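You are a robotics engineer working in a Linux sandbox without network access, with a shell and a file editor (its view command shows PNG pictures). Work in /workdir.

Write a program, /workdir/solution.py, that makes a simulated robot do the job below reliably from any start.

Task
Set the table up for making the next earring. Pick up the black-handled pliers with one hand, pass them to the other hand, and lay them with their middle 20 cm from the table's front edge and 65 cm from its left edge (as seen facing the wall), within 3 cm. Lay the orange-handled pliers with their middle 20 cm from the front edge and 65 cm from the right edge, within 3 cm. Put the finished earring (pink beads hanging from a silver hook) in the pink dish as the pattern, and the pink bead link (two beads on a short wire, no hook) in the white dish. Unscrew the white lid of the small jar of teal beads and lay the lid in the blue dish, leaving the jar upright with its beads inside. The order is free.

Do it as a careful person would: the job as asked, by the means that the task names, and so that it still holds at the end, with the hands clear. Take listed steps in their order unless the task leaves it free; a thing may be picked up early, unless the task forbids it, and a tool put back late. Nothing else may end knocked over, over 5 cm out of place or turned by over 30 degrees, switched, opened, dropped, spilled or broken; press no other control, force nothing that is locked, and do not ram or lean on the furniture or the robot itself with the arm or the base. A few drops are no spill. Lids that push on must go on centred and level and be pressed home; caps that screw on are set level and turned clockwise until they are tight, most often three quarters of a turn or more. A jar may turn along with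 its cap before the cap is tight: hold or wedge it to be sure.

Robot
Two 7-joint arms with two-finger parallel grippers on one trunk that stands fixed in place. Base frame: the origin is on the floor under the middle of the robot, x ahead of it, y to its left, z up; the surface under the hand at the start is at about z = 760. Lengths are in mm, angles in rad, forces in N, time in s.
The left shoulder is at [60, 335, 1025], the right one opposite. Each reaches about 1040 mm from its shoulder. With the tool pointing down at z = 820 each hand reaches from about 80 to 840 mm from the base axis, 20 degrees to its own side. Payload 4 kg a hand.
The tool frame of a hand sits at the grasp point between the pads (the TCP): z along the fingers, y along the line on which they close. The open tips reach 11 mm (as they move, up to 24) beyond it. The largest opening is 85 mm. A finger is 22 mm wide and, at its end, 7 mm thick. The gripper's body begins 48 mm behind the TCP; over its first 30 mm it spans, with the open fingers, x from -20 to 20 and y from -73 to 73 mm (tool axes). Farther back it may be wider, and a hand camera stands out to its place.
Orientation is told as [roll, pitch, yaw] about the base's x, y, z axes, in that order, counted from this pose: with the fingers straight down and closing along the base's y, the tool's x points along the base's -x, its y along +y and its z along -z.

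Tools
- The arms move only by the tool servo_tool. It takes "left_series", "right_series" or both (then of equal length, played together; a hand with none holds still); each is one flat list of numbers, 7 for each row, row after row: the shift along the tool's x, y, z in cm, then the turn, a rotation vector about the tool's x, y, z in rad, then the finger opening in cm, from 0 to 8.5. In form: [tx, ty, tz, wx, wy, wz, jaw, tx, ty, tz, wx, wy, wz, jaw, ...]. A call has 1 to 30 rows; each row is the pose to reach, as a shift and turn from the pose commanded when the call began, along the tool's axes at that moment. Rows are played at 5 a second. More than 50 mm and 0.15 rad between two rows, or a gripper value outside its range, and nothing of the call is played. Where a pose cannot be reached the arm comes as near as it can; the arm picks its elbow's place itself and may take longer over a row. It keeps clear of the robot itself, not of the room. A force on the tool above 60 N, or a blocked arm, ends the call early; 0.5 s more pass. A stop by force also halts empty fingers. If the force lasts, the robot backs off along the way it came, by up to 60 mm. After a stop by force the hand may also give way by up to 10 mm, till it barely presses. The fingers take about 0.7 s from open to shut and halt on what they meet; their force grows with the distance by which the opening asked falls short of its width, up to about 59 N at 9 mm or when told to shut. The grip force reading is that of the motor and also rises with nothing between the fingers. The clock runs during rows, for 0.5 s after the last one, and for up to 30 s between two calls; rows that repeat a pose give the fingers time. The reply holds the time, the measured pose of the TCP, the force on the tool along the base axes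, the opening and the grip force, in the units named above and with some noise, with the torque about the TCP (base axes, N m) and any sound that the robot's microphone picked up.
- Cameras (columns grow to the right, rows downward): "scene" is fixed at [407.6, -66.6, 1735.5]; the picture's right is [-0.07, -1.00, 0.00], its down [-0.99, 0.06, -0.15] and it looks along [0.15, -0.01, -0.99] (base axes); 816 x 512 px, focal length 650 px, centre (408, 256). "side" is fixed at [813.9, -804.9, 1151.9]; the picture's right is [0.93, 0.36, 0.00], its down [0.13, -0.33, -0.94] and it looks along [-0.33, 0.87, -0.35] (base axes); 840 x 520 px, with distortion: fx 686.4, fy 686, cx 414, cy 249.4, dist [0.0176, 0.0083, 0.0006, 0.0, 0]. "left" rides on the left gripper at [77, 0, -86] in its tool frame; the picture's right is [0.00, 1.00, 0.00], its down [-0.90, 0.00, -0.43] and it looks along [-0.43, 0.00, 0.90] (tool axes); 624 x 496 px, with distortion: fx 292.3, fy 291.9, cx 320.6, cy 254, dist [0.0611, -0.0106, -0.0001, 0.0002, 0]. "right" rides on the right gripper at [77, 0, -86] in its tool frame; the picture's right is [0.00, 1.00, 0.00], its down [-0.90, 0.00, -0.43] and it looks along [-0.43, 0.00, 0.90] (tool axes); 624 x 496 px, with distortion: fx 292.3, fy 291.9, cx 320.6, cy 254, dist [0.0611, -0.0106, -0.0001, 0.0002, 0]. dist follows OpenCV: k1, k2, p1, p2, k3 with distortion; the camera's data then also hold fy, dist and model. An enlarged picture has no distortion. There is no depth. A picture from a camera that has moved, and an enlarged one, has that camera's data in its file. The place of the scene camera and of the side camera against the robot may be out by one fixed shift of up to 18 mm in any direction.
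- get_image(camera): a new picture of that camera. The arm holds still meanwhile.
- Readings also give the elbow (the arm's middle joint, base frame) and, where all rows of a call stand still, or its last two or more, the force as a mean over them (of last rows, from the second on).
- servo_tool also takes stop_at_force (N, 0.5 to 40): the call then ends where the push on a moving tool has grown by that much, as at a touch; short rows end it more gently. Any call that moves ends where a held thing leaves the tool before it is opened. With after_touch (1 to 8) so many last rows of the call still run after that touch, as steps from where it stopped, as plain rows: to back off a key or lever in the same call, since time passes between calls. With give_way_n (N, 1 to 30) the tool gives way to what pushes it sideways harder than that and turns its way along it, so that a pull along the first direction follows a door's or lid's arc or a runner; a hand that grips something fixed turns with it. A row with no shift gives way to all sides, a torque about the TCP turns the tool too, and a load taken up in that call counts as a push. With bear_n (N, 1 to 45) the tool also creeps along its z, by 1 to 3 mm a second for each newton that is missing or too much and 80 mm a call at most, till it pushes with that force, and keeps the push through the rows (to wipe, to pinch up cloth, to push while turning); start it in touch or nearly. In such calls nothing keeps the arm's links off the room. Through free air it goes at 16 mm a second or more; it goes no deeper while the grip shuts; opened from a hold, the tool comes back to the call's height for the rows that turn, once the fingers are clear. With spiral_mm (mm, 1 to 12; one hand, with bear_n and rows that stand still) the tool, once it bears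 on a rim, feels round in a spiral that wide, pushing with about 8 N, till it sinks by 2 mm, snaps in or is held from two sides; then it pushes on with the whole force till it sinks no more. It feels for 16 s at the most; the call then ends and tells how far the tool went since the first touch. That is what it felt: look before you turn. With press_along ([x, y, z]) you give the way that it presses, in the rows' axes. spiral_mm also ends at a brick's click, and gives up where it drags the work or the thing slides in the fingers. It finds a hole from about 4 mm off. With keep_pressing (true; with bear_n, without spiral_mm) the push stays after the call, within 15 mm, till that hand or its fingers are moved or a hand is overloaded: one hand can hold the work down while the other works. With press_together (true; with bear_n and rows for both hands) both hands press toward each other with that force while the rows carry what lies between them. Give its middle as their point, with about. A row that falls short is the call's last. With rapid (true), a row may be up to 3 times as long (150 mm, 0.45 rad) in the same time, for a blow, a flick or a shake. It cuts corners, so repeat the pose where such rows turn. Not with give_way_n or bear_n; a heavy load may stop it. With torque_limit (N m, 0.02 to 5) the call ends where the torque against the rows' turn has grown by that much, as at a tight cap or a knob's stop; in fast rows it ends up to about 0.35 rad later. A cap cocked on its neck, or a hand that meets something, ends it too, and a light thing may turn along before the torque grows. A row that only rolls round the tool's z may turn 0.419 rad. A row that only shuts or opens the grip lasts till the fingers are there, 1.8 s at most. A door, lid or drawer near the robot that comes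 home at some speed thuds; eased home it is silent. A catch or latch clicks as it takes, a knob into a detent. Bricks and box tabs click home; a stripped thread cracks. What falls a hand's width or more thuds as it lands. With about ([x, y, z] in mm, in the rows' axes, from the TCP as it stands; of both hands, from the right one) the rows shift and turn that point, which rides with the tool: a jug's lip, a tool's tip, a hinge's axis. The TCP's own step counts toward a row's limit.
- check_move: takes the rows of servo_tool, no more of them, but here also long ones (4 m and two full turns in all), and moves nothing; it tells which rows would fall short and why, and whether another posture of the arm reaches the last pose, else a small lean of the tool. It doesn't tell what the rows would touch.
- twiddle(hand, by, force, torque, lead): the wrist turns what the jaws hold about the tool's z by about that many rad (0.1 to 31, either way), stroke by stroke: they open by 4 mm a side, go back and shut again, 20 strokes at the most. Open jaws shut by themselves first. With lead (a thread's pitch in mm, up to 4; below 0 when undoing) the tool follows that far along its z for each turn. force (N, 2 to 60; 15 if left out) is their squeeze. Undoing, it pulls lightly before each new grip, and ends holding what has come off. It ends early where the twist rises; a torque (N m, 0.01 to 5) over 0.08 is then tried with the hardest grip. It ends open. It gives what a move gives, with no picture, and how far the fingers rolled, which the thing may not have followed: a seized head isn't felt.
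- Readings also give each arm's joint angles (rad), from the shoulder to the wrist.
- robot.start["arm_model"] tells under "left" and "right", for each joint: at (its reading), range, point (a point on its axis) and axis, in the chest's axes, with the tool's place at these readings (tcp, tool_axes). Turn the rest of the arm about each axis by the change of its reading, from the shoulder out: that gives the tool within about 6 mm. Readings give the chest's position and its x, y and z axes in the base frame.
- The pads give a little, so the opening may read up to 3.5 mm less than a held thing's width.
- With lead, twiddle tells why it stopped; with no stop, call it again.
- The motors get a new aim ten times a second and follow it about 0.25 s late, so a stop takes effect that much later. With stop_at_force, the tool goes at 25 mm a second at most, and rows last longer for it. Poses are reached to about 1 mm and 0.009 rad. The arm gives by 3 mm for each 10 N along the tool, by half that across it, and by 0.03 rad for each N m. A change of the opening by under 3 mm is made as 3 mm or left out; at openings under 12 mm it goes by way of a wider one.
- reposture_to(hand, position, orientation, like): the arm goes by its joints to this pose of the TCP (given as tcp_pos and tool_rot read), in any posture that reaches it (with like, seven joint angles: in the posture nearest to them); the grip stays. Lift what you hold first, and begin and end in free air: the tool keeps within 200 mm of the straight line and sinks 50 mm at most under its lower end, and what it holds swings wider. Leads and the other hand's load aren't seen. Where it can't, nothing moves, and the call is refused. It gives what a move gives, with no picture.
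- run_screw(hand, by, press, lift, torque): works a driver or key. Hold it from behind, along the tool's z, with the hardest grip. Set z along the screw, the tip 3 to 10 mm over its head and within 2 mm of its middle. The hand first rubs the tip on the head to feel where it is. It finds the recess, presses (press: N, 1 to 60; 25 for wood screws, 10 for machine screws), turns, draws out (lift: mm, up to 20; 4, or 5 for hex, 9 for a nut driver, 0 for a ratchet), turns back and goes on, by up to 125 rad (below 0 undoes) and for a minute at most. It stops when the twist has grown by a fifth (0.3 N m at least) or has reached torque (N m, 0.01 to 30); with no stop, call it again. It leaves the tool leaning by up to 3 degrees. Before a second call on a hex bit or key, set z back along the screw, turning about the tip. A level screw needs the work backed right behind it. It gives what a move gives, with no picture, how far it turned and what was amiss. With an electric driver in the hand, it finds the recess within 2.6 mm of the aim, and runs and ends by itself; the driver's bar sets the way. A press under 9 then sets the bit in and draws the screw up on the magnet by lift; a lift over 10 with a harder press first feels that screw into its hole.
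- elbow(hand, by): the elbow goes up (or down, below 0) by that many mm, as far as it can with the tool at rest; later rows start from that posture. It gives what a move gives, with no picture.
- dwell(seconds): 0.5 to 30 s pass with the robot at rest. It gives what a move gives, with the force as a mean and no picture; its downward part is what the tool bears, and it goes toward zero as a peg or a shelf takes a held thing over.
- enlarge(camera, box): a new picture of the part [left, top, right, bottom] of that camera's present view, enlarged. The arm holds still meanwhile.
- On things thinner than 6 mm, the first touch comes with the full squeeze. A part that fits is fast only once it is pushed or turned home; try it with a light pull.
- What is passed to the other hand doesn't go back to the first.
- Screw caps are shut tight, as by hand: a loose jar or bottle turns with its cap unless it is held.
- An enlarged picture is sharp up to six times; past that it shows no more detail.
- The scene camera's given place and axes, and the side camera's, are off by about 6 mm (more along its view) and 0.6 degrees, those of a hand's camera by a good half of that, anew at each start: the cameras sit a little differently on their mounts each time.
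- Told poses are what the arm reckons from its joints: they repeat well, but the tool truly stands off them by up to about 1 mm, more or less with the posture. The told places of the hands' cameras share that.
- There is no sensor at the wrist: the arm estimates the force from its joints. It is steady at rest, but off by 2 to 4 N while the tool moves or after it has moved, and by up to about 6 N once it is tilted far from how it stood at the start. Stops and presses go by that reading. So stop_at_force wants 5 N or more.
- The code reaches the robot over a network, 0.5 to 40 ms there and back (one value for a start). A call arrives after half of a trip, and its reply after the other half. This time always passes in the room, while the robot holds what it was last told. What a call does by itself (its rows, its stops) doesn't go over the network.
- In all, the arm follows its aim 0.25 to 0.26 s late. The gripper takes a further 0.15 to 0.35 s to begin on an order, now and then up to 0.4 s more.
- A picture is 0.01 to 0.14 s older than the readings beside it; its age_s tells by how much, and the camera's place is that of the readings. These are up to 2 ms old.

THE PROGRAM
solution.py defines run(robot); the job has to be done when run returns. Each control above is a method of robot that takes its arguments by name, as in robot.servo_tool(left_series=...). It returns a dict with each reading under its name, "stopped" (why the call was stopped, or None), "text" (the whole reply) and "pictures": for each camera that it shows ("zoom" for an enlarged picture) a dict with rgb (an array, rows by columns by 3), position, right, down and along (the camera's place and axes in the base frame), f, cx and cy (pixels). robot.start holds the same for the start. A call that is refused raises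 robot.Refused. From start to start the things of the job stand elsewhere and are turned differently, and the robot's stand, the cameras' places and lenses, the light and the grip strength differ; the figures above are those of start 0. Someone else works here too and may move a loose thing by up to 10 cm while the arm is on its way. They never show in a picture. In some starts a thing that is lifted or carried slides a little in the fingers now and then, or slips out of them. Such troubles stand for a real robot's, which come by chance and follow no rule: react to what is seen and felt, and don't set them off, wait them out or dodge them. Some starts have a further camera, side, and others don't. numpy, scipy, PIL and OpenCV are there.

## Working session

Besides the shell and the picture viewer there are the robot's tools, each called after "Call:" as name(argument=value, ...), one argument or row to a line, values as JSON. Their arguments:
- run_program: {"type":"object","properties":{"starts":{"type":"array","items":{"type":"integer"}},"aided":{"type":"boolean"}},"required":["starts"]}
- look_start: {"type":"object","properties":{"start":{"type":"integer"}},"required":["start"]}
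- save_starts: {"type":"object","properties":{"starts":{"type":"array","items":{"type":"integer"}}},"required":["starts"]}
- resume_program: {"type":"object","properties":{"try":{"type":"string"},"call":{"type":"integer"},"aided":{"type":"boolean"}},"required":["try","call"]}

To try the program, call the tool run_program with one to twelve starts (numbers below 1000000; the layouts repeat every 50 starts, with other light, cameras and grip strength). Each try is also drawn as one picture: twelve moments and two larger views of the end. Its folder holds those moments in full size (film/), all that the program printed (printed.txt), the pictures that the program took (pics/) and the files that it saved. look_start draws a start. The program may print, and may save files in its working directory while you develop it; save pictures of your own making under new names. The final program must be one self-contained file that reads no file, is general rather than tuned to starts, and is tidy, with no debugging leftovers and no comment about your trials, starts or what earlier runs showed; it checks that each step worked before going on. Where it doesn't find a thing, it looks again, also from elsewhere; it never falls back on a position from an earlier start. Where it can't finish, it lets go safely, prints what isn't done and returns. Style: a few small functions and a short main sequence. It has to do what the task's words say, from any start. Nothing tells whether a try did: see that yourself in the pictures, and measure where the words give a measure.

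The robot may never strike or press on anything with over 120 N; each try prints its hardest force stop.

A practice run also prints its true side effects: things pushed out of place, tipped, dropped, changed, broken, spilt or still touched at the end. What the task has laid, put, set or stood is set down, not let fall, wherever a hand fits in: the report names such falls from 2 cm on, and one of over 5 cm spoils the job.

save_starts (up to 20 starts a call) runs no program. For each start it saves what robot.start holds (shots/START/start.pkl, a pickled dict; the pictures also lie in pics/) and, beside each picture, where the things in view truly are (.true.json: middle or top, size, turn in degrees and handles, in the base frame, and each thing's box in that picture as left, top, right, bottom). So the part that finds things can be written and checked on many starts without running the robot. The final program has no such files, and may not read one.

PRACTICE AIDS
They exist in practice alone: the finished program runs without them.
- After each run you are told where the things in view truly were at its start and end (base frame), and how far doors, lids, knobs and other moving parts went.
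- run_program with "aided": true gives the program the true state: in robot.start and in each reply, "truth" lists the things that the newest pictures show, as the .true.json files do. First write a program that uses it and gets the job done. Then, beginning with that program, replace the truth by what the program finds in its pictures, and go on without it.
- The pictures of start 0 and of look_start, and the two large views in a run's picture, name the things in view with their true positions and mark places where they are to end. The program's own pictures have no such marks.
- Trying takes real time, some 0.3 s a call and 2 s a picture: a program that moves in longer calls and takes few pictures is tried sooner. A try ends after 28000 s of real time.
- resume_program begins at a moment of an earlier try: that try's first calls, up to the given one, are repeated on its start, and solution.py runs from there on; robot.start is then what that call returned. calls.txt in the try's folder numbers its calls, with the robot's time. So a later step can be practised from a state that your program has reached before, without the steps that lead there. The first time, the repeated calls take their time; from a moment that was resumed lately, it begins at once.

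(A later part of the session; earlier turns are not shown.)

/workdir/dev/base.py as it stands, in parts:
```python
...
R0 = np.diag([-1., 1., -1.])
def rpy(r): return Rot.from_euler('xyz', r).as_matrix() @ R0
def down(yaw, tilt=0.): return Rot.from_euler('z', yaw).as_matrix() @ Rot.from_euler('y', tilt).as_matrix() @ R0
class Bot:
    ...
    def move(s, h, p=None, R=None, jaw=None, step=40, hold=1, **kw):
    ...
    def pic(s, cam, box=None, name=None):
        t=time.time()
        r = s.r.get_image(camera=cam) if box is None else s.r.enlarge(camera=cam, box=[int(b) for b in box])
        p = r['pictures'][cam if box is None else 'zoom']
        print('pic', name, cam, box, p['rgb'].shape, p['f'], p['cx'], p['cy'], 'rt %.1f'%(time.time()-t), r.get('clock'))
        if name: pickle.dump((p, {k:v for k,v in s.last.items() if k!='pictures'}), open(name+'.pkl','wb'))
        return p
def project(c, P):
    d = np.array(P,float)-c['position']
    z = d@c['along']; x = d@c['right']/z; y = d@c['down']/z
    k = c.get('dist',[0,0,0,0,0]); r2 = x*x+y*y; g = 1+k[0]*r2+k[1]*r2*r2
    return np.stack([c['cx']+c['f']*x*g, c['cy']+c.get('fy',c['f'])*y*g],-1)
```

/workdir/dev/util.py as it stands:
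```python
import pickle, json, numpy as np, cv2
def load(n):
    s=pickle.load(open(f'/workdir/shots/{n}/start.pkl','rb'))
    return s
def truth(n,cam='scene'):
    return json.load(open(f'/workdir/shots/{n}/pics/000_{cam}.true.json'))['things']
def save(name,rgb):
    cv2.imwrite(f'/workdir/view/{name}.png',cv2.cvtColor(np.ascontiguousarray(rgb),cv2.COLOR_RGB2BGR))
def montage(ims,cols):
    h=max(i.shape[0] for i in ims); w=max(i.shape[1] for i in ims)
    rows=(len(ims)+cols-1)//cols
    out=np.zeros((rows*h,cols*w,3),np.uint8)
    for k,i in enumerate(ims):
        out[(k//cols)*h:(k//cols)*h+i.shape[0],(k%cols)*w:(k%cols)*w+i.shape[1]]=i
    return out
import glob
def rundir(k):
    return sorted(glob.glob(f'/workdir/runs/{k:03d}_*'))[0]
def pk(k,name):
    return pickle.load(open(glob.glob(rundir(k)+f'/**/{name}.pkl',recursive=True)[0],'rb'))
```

View /workdir/view/a.png

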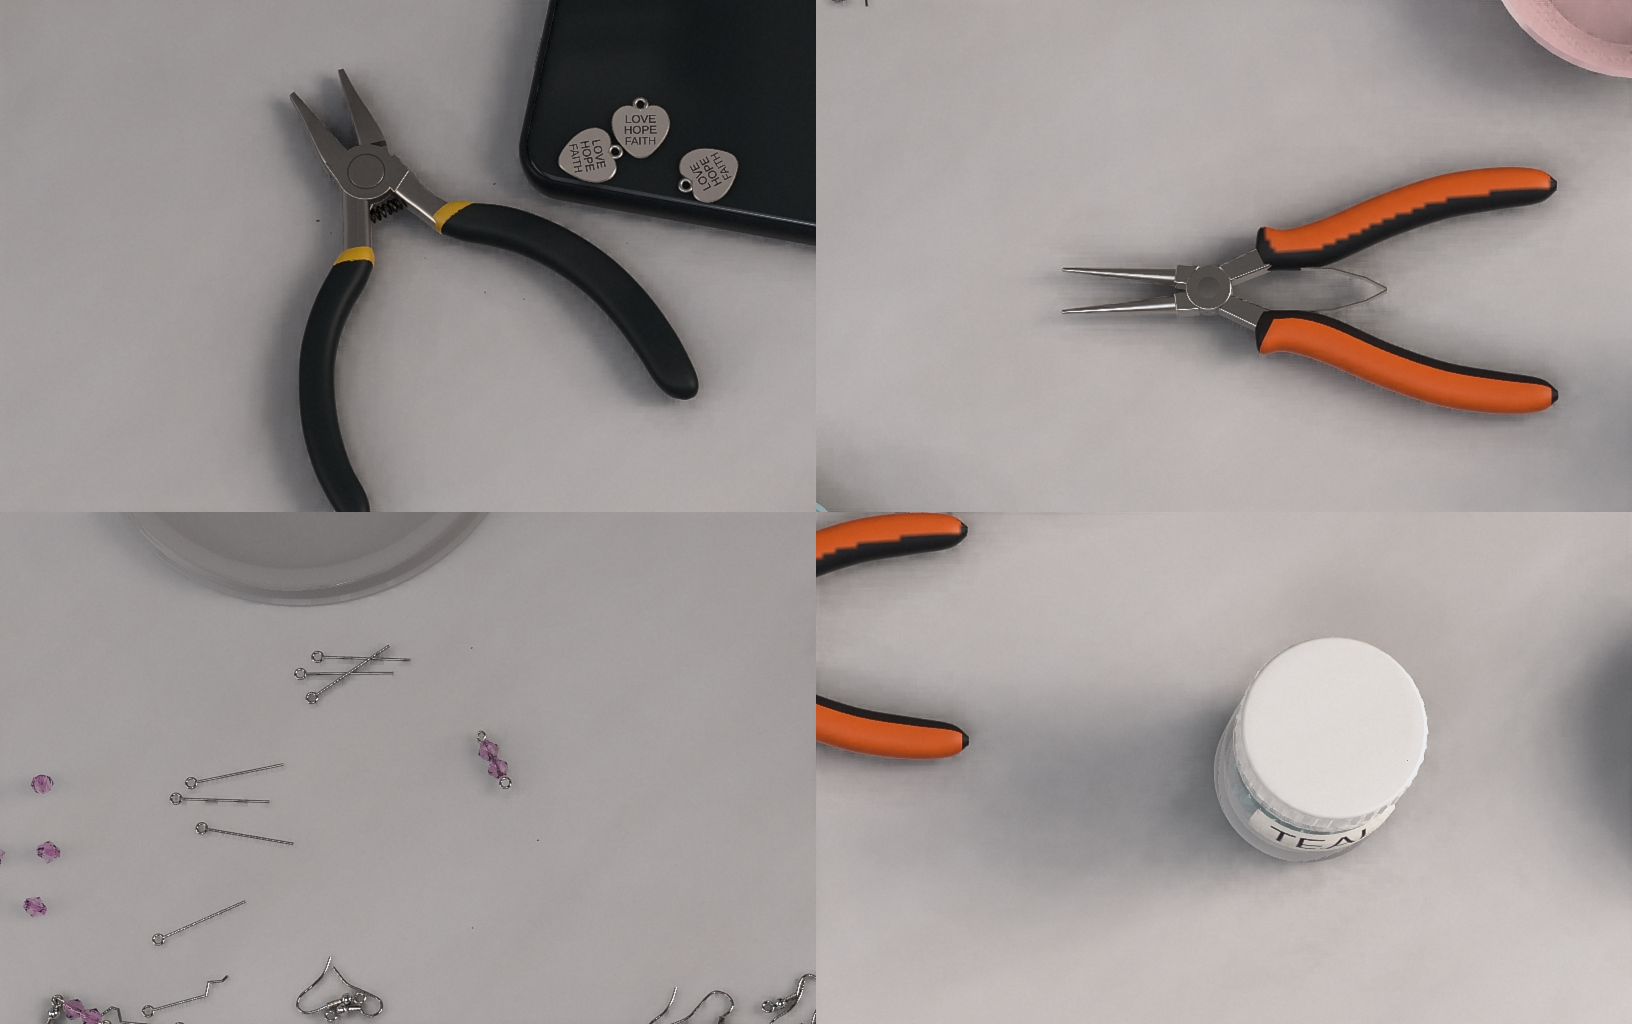

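View /workdir/view/b.png

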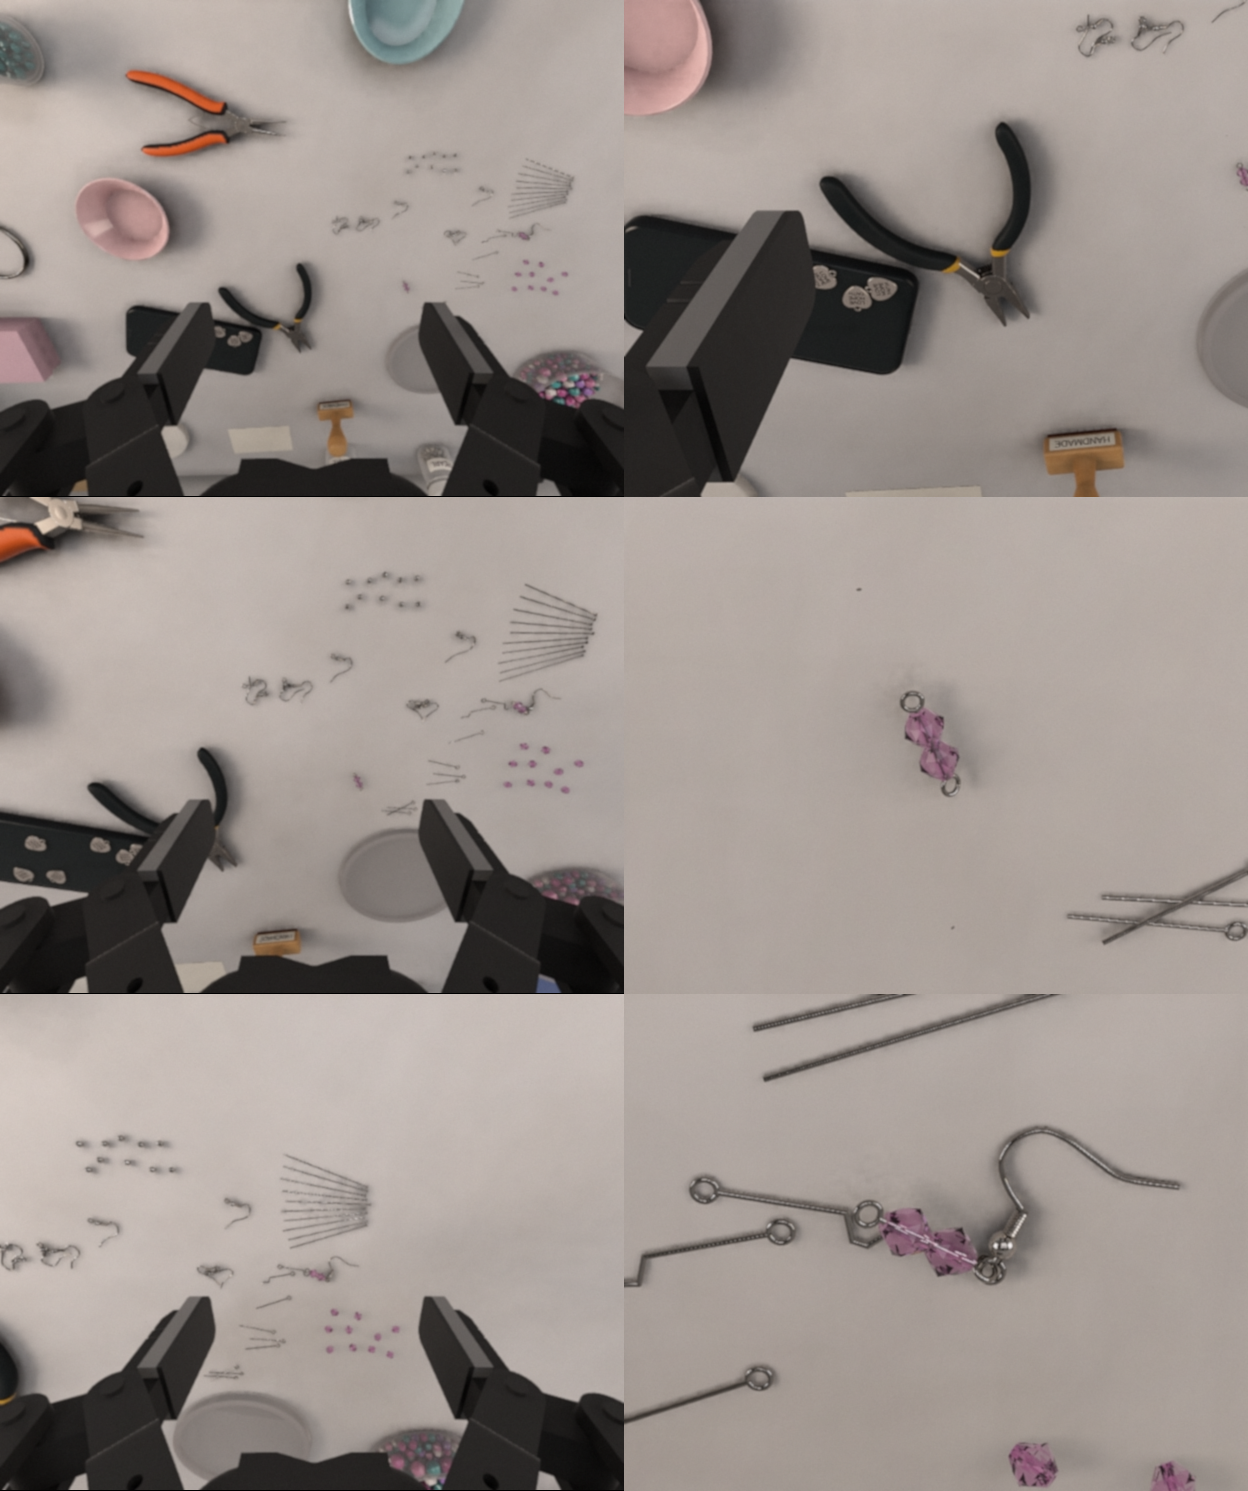

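View /workdir/view/c.png

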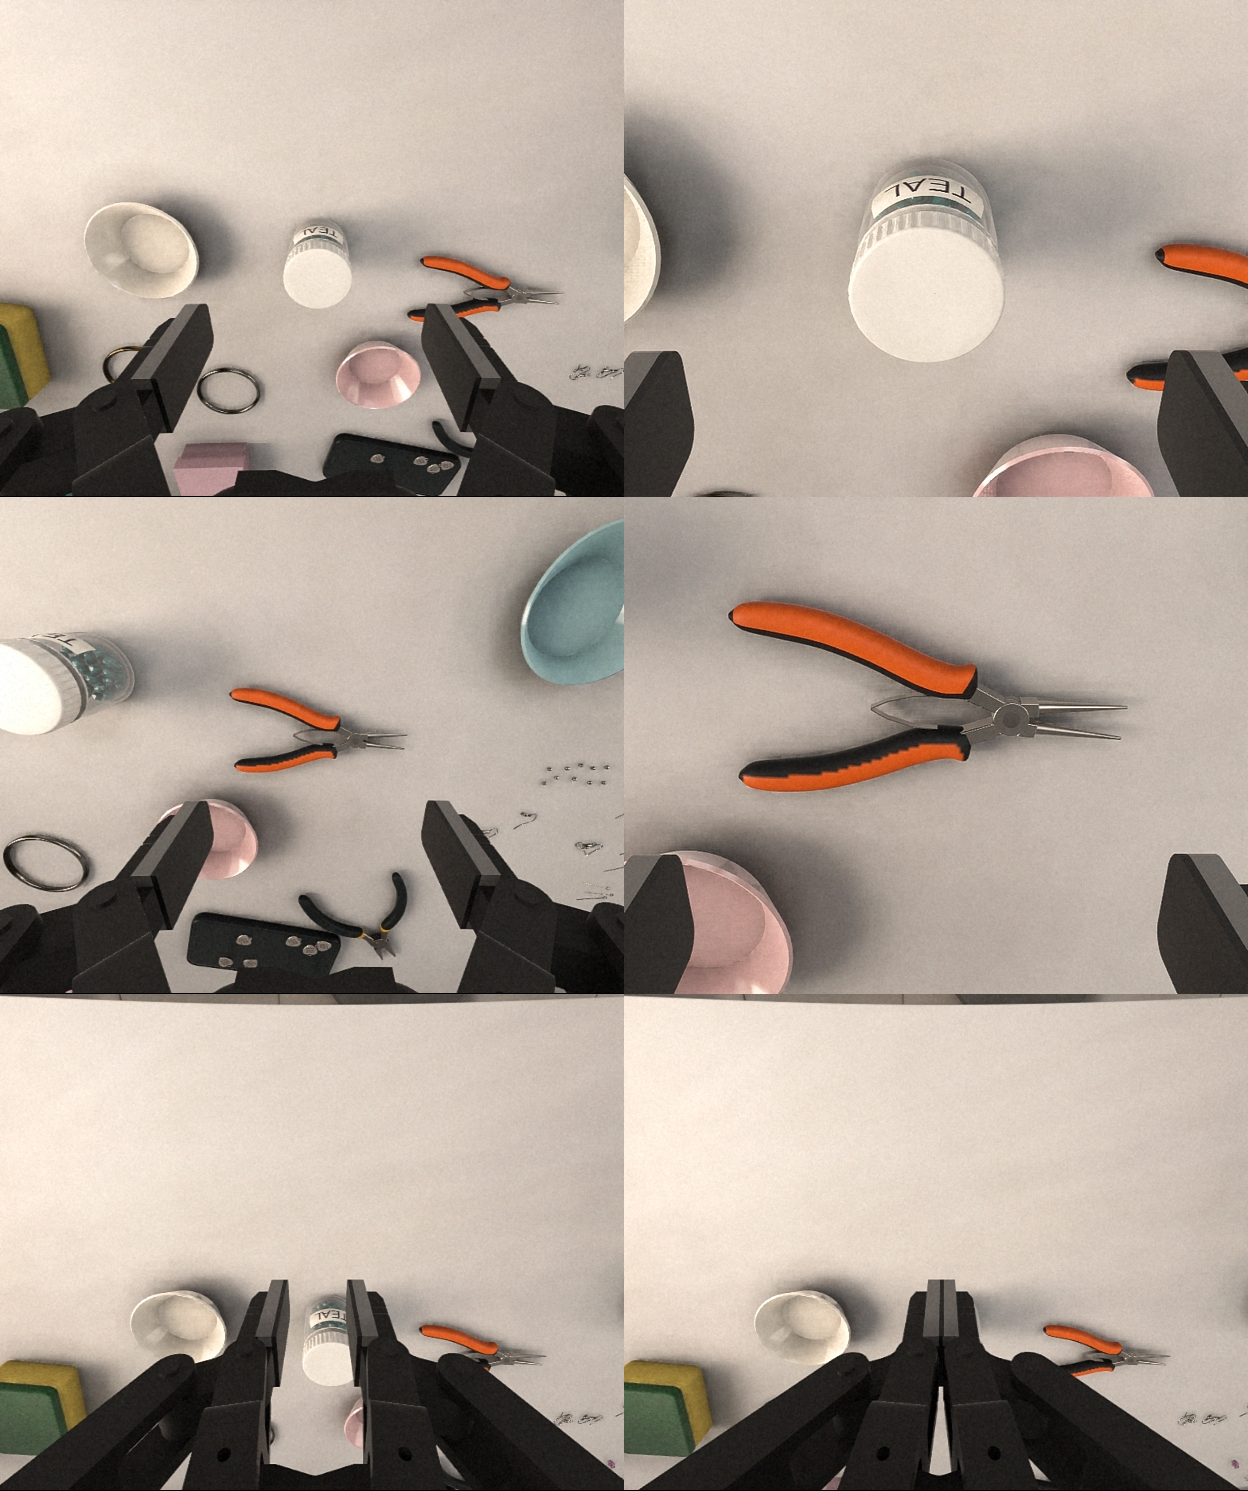

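```bash
cd /workdir; cat dev/base.py > solution.py; cat >> solution.py <<'E'
def torpy(R): return [float(v) for v in Rot.from_matrix(R@R0).as_euler('xyz')]
def run(robot):
    b = Bot(robot)
    b.move('left',[450,450,1050])
    sc = robot.start['pictures']['scene']
    def go(h,p,R):
        try:
            b.last = robot.reposture_to(hand=h, position=list(map(float,p)), orientation=torpy(R))
            print(b.last['text'][:900])
        except robot.Refused as e: print('refused',e)
    z=np.array([0,1.,0])
    for nm,x in (('side',np.array([1.,0,0])),('top',np.array([0,0,1.]))):
        R=np.stack([x,np.cross(z,x),z],1)
        go('right',[480,20,1000],R)
        for j in (85,50,10):
            b.move('right',jaw=j,hold=4)
            u,v=project(sc,[480,-90,1000])
            b.pic('scene',[u-160,v-100,u+160,v+100],'%s%d'%(nm,j))
    r=robot.check_move(right_series=[0,0,10,0,0,0,8.5, 0,0,60,0,0,0,8.5, 0,0,0,0,0,3,8.5])
    print(r)
    r=robot.check_move(right_series=[0,0,1,0,0,0,8.5])
    print(r)
    b.move('right',[480,-100,1000],jaw=85)
    go('right',[430,-100,900],down(0))
    for j in (85,60,45,25,12,6,0):
        b.move('right',[430,-100,800],down(0),jaw=j,hold=4)
        b.move('right',[430,-100,765],down(0),step=1.3,stop_at_force=6)
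        print(b.last['text'][-400:])
        b.last=robot.dwell(seconds=0.5); print(j,'dwell',b.last['right_tcp_pos'],b.last['right_ft_force'],b.last['right_opening'])
        b.move('right',[430,-100,800],down(0))
E
```

```text
(no output)
```

Call:
run_program(
  starts=[0],
)

```text
start 0: the program ran to its end; ended at 86 s after 47 calls; force stops 0; side effects: none; picture: runs/004_start0/film.png
truly, at the start (base frame, mm): flat-nose pliers middle [839.0, -14.0, 765.0], turned -90.0 degrees; work table top [750.0, 50.0, 760.0], turned -90.0 degrees; round-nose pliers middle [638.0, -45.0, 766.0], turned -90.0 degrees; sorting dish middle [711.0, -134.0, 772.0], turned -82.0 degrees; bead link middle [794.0, 146.0, 763.0], turned 114.0 degrees; sorting dish middle [580.0, -321.0, 772.0], turned 155.0 degrees; teal bead jar middle [580.0, -190.0, 789.0], turned -90.0 degrees; sorting dish middle [546.0, 108.0, 772.0], turned -179.0 degrees; jar lid middle [580.0, -190.0, 815.0], turned -90.0 degrees; round-nose pliers handle middle [612.0, -49.0, 766.0], turned to -0.0 degrees (shut 0.0, open 15.0); ear hook middle [720.0, 69.0, 761.0], turned -166.0 degrees; bead drop middle [732.0, 255.0, 763.0], turned to -101.7 degrees (shut -125.0, open 125.0); brass bangle middle [720.0, -370.0, 762.0], turned -90.0 degrees; sponge middle [680.0, -480.0, 776.0]; steel bangle middle [750.0, -285.0, 762.0], turned -90.0 degrees; flat-nose pliers handle middle [834.0, 25.0, 764.0], turned to -0.0 degrees (shut 0.0, open 24.0)
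truly, at the end (base frame, mm): flat-nose pliers middle [839.0, -14.0, 765.0], turned -90.0 degrees; work table top [750.0, 50.0, 760.0], turned -90.0 degrees; round-nose pliers middle [638.0, -45.0, 766.0], turned -90.0 degrees; sorting dish middle [711.0, -134.0, 772.0], turned -82.0 degrees; bead link middle [794.0, 146.0, 763.0], turned 114.0 degrees; sorting dish middle [580.0, -321.0, 772.0], turned 155.0 degrees; teal bead jar middle [580.0, -190.0, 789.0], turned -90.0 degrees; sorting dish middle [546.0, 108.0, 772.0], turned -179.0 degrees; jar lid middle [580.0, -190.0, 815.0], turned -90.0 degrees; round-nose pliers handle middle [612.0, -49.0, 766.0], turned to -0.0 degrees (shut 0.0, open 15.0); kitchen scale tare button middle [624.0, 615.0, 779.0], slid to -0.0 (shut 0.0, open 2.0); steel bangle middle [750.0, -285.0, 762.0], turned -90.0 degrees; brass bangle middle [720.0, -370.0, 762.0], turned -90.0 degrees; heart charm middle [850.0, -122.0, 770.0], turned 20.0 degrees; flat-nose pliers handle middle [834.0, 25.0, 764.0], turned to -0.0 degrees (shut 0.0, open 24.0); heart charm middle [853.0, -72.0, 770.0], turned 25.0 degrees
truly, parts that move: round-nose pliers handle turns from 0 (shut) to 15 (open) degrees: -0 at the start, -0 to -0 on the way, -0 at the end; bead drop turns from -125 (shut) to 125 (open) degrees: -101.7 at the start, -101.7 to -101.7 on the way, -101.7 at the end; flat-nose pliers handle turns from 0 (shut) to 24 (open) degrees: -0 at the start, -0 to -0 on the way, -0 at the end; kitchen scale tare button slides from 0 (shut) to 2 (open) mm: -0 at the start, -0 to -0 on the way, -0 at the end
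 the tool's z of: [6.283, -1.571]
chest position: [0.1, -0.0, 1024.8]
chest axes: [[1.0, 0.0, 0.0], [0.0, 1.0, 0.0], [0.0, 0.0, 1.0]]
stopped in row 16 (right hand): the force on the tool changed by as much as was asked; the commanded pose now lies on the row's line, as far along as the tool got
12 dwell [429.8, -100.7, 784.2] [-2.4, 1.1, 1.5] 12.4
move right [ 430. -100.  800.] -> [430.2, -99.5, 800.0] [0.0, 0.0, 0.0] F [-1.1, 0.0, 2.0] open 12.4 0.0 None [] clock 71.4 rt 1.2
move right [ 430. -100.  800.] -> [430.0, -100.3, 800.2] [0.0, 0.0, 0.0] F [-1.8, 0.4, 1.1] open 6.8 0.1 None [] clock 73.3 rt 2.9
move right [ 430. -100.  765.] -> [429.5, -100.0, 784.4] [0.0, 0.0, 0.0] F [-2.1, -1.1, 2.1] open 6.8 0.0 stopped in row 16 (right hand): the force on the tool changed by as much as was asked; the commanded pose now lies on the row's line, as far along as the tool got [] clock 77.2 rt 5.9
-0.574, 1.869, 0.621, 0.698, 2.028]
right_elbow: [344.1, -286.0, 1332.1]
right joints allow a turn about the tool's z of: [6.283, -1.571]
chest position: [0.1, -0.0, 1024.8]
chest axes: [[1.0, 0.0, 0.0], [0.0, 1.0, 0.0], [0.0, 0.0, 1.0]]
stopped in row 16 (right hand): the force on the tool changed by as much as was asked; the commanded pose now lies on the row's line, as far along as the tool got
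6 dwell [429.7, -100.0, 784.4] [-2.0, -1.2, 1.4] 6.8
move right [ 430. -100.  800.] -> [430.5, -99.9, 800.3] [0.0, 0.0, 0.0] F [-2.1, 0.5, 0.7] open 6.8 0.1 None [] clock 79.1 rt 1.4
move right [ 430. -100.  800.] -> [429.3, -99.8, 799.1] [0.0, 0.0, 0.0] F [-1.3, 0.7, 0.7] open 0.0 47.1 None [] clock 80.8 rt 2.3
move right [ 430. -100.  765.] -> [429.9, -100.2, 783.8] [0.0, 0.0, 0.0] F [-2.3, -0.3, 2.1] open 0.0 47.6 stopped in row 15 (right hand): the force on the tool changed by as much as was asked; the commanded pose now lies on the row's line, as far along as the tool got [] clock 84.3 rt 5.6
-0.576, 1.869, 0.623, 0.698, 2.026]
right_elbow: [344.9, -287.0, 1332.0]
right joints allow a turn about the tool's z of: [6.283, -1.571]
chest position: [0.1, -0.0, 1024.8]
chest axes: [[1.0, 0.0, 0.0], [0.0, 1.0, 0.0], [0.0, 0.0, 1.0]]
stopped in row 15 (right hand): the force on the tool changed by as much as was asked; the commanded pose now lies on the row's line, as far along as the tool got
0 dwell [430.0, -100.1, 783.8] [-2.4, -0.1, 1.9] 0.0
move right [ 430. -100.  800.] -> [429.9, -100.2, 800.5] [0.002, -0.001, 0.0] F [-0.9, 3.0, 0.6] open 0.0 47.3 None [] clock 86.2 rt 1.8
```

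```bash
cd /workdir; grep -E "dwell|refused|'text'|allow" runs/004_start0/printed.txt | cut -c1-900 | uniq | head -30; cd dev; python3 -c "
from util import *
from base import *
ims=[]
for n in ('side85','side10','top85','top50','top10'):
    c,st=pk(4,n)
    p=np.array(st['right_tcp_pos']); R=rpy(st['right_tool_rot'])
    # ortho in plane z=p[2], axes: tool z (horizontal), in-plane other axis
    o=R[:,0] if n[0]=='s' else R[:,1]
    a,b=np.meshgrid(np.arange(-300,60,.4),np.arange(-110,130,.4))
    P=p+a[...,None]*R[:,2]+b[...,None]*o
    uv=project(c,P).astype(np.float32)
    im=cv2.remap(c['rgb'],uv[...,0],uv[...,1],cv2.INTER_LINEAR)
    im=(255*(im/255.)**.6).astype(np.uint8)
    for t in range(-300,60,20): cv2.line(im,(int((t+300)/.4),0),(int((t+300)/.4),600),(255,0,0) if t==0 else (0,160,255),1); cv2.putText(im,str(t),(int((t+300)/.4)+2,12),0,.4,(255,255,0))
    for t in range(-100,130,20): cv2.line(im,(0,int((t+110)/.4)),(900,int((t+110)/.4)),(255,0,0) if t==0 else (0,160,255),1); cv2.putText(im,str(t),(2,int((t+110)/.4)-2),0,.4,(255,255,0))
    ims.append(im)
save('a',montage([ims[0],ims[2],ims[3],ims[4]],2))
"
```

```text
{'stopped': None, 'text': 'right hand would fall short: row 2, 3 (row 2: joint 4 at its end (1 is at the shoulder); short by 37.0 mm and 0.0 rad; another posture of the arm reaches the last pose)', 'right hand would fall short': 'row 2, 3 (row 2: joint 4 at its end (1 is at the shoulder); short by 37.0 mm and 0.0 rad; another posture of the arm reaches the last pose)', 'pictures': {}}
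{'stopped': None, 'text': 'every row is in reach', 'every row is in reach': '', 'pictures': {}}
right joints allow a turn about the tool's z of: [6.283, -1.571]
85 dwell [429.9, -100.2, 770.8] [-2.6, 1.8, 1.8] 85.2
right joints allow a turn about the tool's z of: [6.283, -1.571]
60 dwell [429.4, -100.3, 778.9] [-1.7, 2.0, 2.8] 60.5
right joints allow a turn about the tool's z of: [6.283, -1.396]
45 dwell [430.6, -100.6, 781.8] [-2.2, -1.0, 0.5] 45.3
right joints allow a turn about the tool's z of: [6.283, -1.396]
25 dwell [430.5, -100.3, 784.0] [-2.4, 0.2, 2.3] 25.1
right joints allow a turn about the tool's z of: [6.283, -1.571]
12 dwell [429.8, -100.7, 784.2] [-2.4, 1.1, 1.5] 12.4
right joints allow a turn about the tool's z of: [6.283, -1.571]
6 dwell [429.7, -100.0, 784.4] [-2.0, -1.2, 1.4] 6.8
right joints allow a turn about the tool's z of: [6.283, -1.571]
0 dwell [430.0, -100.1, 783.8] [-2.4, -0.1, 1.9] 0.0
```

View /workdir/view/a.png

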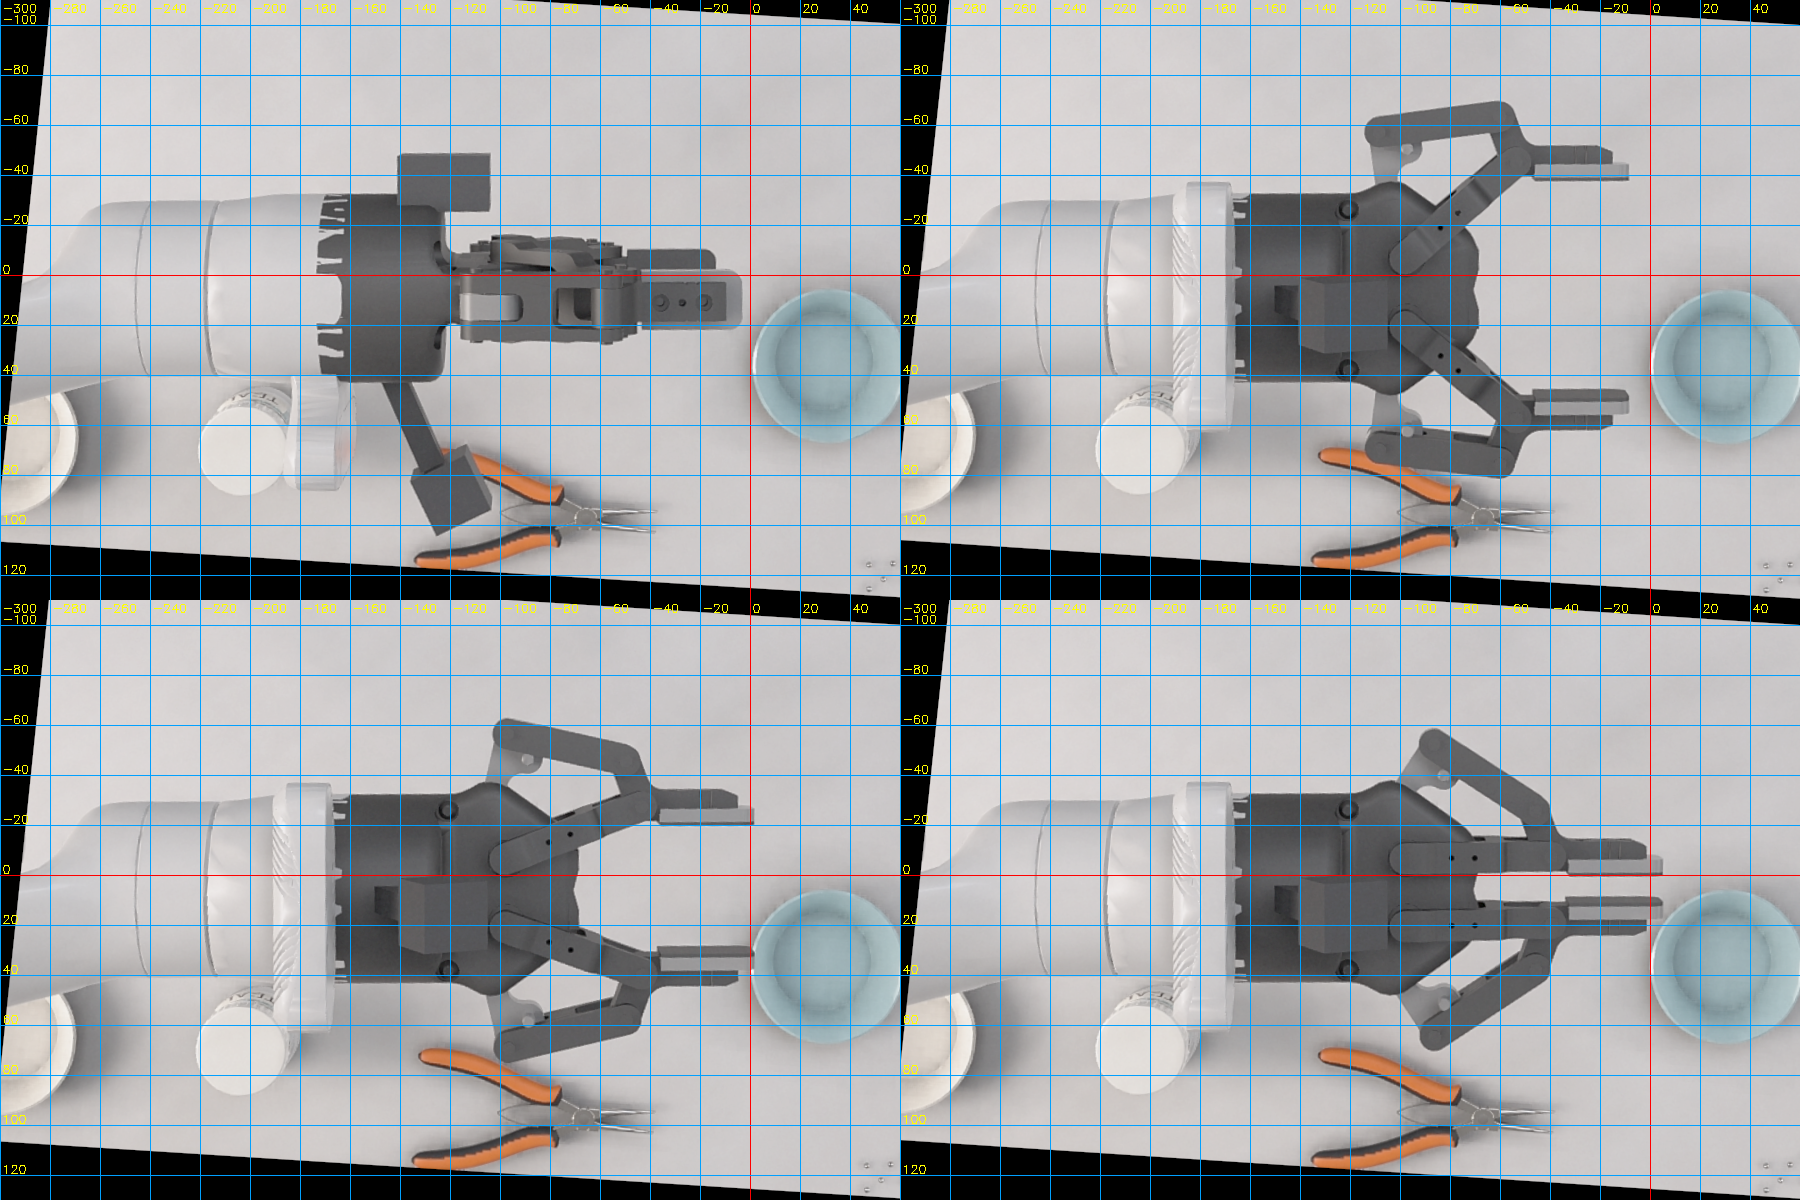

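```bash
cd /workdir/dev; cat > kin_test.py <<'E'
from util import *
from base import *
UPPER,FORE,WRIST=420.8,314.3,309.5
def posture(side,p,R,elbow):
    S=np.array([60,335*side,1025.]); W=p-WRIST*R[:,2]
    u=(elbow-S)/np.linalg.norm(elbow-S); f=(W-elbow)/np.linalg.norm(W-elbow)
    y=np.cross(u,f); y/=np.linalg.norm(y)
    a=Rot.from_matrix(np.stack([np.cross(y,u),y,u],1)).as_euler('ZYZ')
    F=np.stack([np.cross(y,f),y,f],1)
    b=Rot.from_matrix(F.T@R@np.diag([-1,-1,1])).as_euler('ZYZ')
    return np.r_[a,np.arccos(u@f),b]*[-side,1,side,1,side,1,side], np.linalg.norm(elbow-S),np.linalg.norm(W-elbow),np.linalg.norm(W-S)
for n in (0,5,25):
    s=load(n)
    for h,side in (('left',1),('right',-1)):
        print(np.round(posture(side,np.array(s[h+'_tcp_pos']),rpy(s[h+'_tool_rot']),np.array(s[h+'_elbow']))[0],2),s[h+'_joint angles'])
for nm in ('side85','top85'):
    s=pk(4,nm)[1]; h='right'
    print(posture(-1,np.array(s[h+'_tcp_pos']),rpy(s[h+'_tool_rot']),np.array(s[h+'_elbow'])),s[h+'_joint angles'])
s=pk(3,'left_beadl')[1]; h='left'
print(posture(1,np.array(s[h+'_tcp_pos']),rpy(s[h+'_tool_rot']),np.array(s[h+'_elbow'])),s[h+'_joint angles'])
for n in range(0,40,4):
    s=load(n); c=s['pictures']['left']; R=rpy(s['left_tool_rot'])
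    print(np.round(R.T@(c['position']-s['left_tcp_pos']),2), np.round(R.T@c['along'],4), c['cx'],c['cy'],c['dist'], s['chest position'])
E
python3 kin_test.py; cat ../runs/004_start0/calls.txt | head -12 | cut -c1-200
```

```text
[-0.01  0.59 -0.78  1.25  0.4   1.46  2.42] [0.002, 0.599, -0.745, 1.239, 0.396, 1.447, 2.438]
[-0.79  0.65 -1.54  1.62  0.65  1.51  2.35] [-0.754, 0.674, -1.496, 1.606, 0.674, 1.496, 2.361]
[-0.07  0.31 -0.39  1.41  0.12  1.44  2.82] [-0.061, 0.319, -0.365, 1.403, 0.113, 1.44, 2.84]
[-0.48  0.53 -1.16  1.49  0.49  1.44  2.45] [-0.461, 0.553, -1.124, 1.471, 0.501, 1.428, 2.468]
[ 0.05  0.47 -0.48  1.35  0.21  1.37  2.61] [0.056, 0.473, -0.452, 1.342, 0.204, 1.372, 2.637]
[ 0.5   0.46  0.88  1.47 -0.36  1.37 -2.74] [0.515, 0.445, 0.916, 1.492, -0.354, 1.379, -2.719]
(array([-0.63235816,  1.41462697, -1.3198209 ,  1.9428065 , -0.83033151,
        0.40325085,  0.81489139]), np.float64(417.9114738793373), np.float64(314.5174447686693), np.float64(421.9205508347857)) [-0.618, 1.431, -1.292, 1.925, -0.841, 0.419, 0.85]
(array([-0.64017854,  1.46025598, -1.36902972,  1.93947505, -0.68620267,
        0.36367568,  2.2581255 ]), np.float64(417.89284511702283), np.float64(314.47892620330816), np.float64(422.85857789653363)) [-0.625, 1.477, -1.342, 1.923, -0.703, 0.374, 2.295]
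(array([ 0.29867773,  1.34167501, -1.23253357,  0.03010084,  1.22448441,
        1.78192404,  2.81550085]), np.float64(422.2402278324509), np.float64(314.2764277635487), np.float64(736.4350335856408)) [0.302, 1.346, -0.513, 0.019, 0.51, 1.77, 2.831]
[ 77.7    0.82 -85.8 ] [-4.304e-01 -3.000e-04  9.026e-01] 320.6 254.0 [ 0.0611 -0.0106 -0.0001  0.0002  0.    ] [0.1, -0.0, 1024.8]
[ 75.9   -0.17 -86.  ] [-4.313e-01 -2.000e-04  9.022e-01] 320.6 254.0 [ 0.0611 -0.0106 -0.0001  0.0002  0.    ] [-0.1, -0.1, 1024.7]
[ 77.53   0.5  -86.06] [-4.299e-01 -6.000e-04  9.030e-01] 320.6 254.0 [ 0.0611 -0.0106 -0.0001  0.0002  0.    ] [-0.0, -0.2, 1024.7]
[ 77.3    0.85 -86.2 ] [-4.311e-01  1.000e-04  9.023e-01] 320.6 254.0 [ 0.0611 -0.0106 -0.0001  0.0002  0.    ] [-0.1, -0.0, 1024.7]
[ 77.1    0.22 -84.6 ] [-0.4306 -0.0013  0.9025] 320.6 254.0 [ 0.0611 -0.0106 -0.0001  0.0002  0.    ] [-0.1, 0.1, 1025.0]
[ 76.   -0.3 -86.2] [-4.310e-01 -5.000e-04  9.024e-01] 320.6 254.0 [ 0.0611 -0.0106 -0.0001  0.0002  0.    ] [-0.0, 0.0, 1024.8]
[ 77.36   1.05 -85.77] [-4.306e-01 -6.000e-04  9.025e-01] 320.6 254.0 [ 0.0611 -0.0106 -0.0001  0.0002  0.    ] [0.0, -0.0, 1024.7]
[ 76.8  -1.4 -86. ] [-4.299e-01 -8.000e-04  9.029e-01] 320.6 254.0 [ 0.0611 -0.0106 -0.0001  0.0002  0.    ] [0.1, 0.2, 1024.9]
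[ 76.7  -1.  -86. ] [-4.294e-01  2.000e-04  9.031e-01] 320.6 254.0 [ 0.0611 -0.0106 -0.0001  0.0002  0.    ] [-0.1, 0.1, 1024.7]
[ 75.6   -0.75 -86.  ] [-0.4305  0.0016  0.9026] 320.6 254.0 [ 0.0611 -0.0106 -0.0001  0.0002  0.    ] [0.1, 0.1, 1024.7]
1 2.6 s servo_tool
2 7.7 s reposture_to
3 9.2 s servo_tool
4 9.2 s enlarge
5 11.4 s servo_tool
6 11.4 s enlarge
7 13.4 s servo_tool
8 13.4 s enlarge
9 18.4 s reposture_to
10 20.7 s servo_tool
11 20.7 s enlarge
12 22.9 s servo_tool
```

```bash
cd /workdir/dev; python3 -c "
from util import *
from base import *
for nm in ('left_flat-n','z_flat-n','left_beadl','z_beadl','left_beadd','right_tealb','right_round-','jaw60','jaw0'):
    c,s=pk(3,nm); h='left' if nm[0] in 'lz' else 'right'
    R=rpy(s[h+'_tool_rot'])
    print(nm,np.round(R.T@(c['position']-s[h+'_tcp_pos']),2), np.round(R.T@c['along'],4), np.round(R.T@c['right'],4),c.get('age_s'),c.get('fy'), list(c))
s=load(0)
for h in ('left','right'):
    c=s['pictures'][h]; R=rpy(s[h+'_tool_rot']); print(np.round(R.T@(c['position']-s[h+'_tcp_pos']),2))
ims=[]
for n in (1,2,5,7,11,13,16,23):
    s=load(n); ims.append(s['pictures']['left' if n%2 else 'right']['rgb'])
save('a',montage([cv2.resize(i,None,fx=.66,fy=.66,interpolation=cv2.INTER_AREA) for i in ims],4))
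"
```

```text
left_flat-n [ 77.65   1.07 -85.84] [-4.310e-01  2.000e-04  9.024e-01] [-3.e-04  1.e+00 -4.e-04] 0.023 291.9 ['position', 'right', 'down', 'along', 'f', 'cx', 'cy', 'fy', 'dist', 'model', 'age_s', 'rgb']
z_flat-n [ 77.65   1.07 -85.84] [-4.311e-01  2.000e-04  9.024e-01] [-3.e-04  1.e+00 -3.e-04] 0.04 None ['position', 'right', 'down', 'along', 'f', 'cx', 'cy', 'age_s', 'rgb']
left_beadl [ 77.7    0.7  -86.05] [-4.301e-01  8.000e-04  9.028e-01] [-3.e-04  1.e+00 -1.e-03] 0.031 291.9 ['position', 'right', 'down', 'along', 'f', 'cx', 'cy', 'fy', 'dist', 'model', 'age_s', 'rgb']
z_beadl [ 77.7    0.6  -86.15] [-4.303e-01  8.000e-04  9.027e-01] [-3.e-04  1.e+00 -1.e-03] 0.048 None ['position', 'right', 'down', 'along', 'f', 'cx', 'cy', 'age_s', 'rgb']
left_beadd [ 77.7    0.66 -85.4 ] [-0.4287 -0.0012  0.9035] [-5.e-04  1.e+00  1.e-03] 0.033 291.9 ['position', 'right', 'down', 'along', 'f', 'cx', 'cy', 'fy', 'dist', 'model', 'age_s', 'rgb']
right_tealb [ 76.8  -1.  -86.4] [-0.4297 -0.0014  0.903 ] [-1.7e-03  1.0e+00  6.0e-04] 0.026 291.9 ['position', 'right', 'down', 'along', 'f', 'cx', 'cy', 'fy', 'dist', 'model', 'age_s', 'rgb']
right_round- [ 76.6  -0.8 -86.1] [-0.4309 -0.0012  0.9024] [-1.8e-03  1.0e+00  5.0e-04] 0.029 291.9 ['position', 'right', 'down', 'along', 'f', 'cx', 'cy', 'fy', 'dist', 'model', 'age_s', 'rgb']
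jaw60 [ 77.01  -0.95 -86.18] [-4.304e-01  1.000e-04  9.026e-01] [-3.e-04  1.e+00 -2.e-04] 0.026 291.9 ['position', 'right', 'down', 'along', 'f', 'cx', 'cy', 'fy', 'dist', 'model', 'age_s', 'rgb']
jaw0 [ 77.01  -0.95 -86.18] [-4.304e-01  1.000e-04  9.026e-01] [-3.e-04  1.e+00 -2.e-04] 0.023 291.9 ['position', 'right', 'down', 'along', 'f', 'cx', 'cy', 'fy', 'dist', 'model', 'age_s', 'rgb']
[ 77.7    0.82 -85.8 ]
[ 77.   -0.6 -86.3]
```

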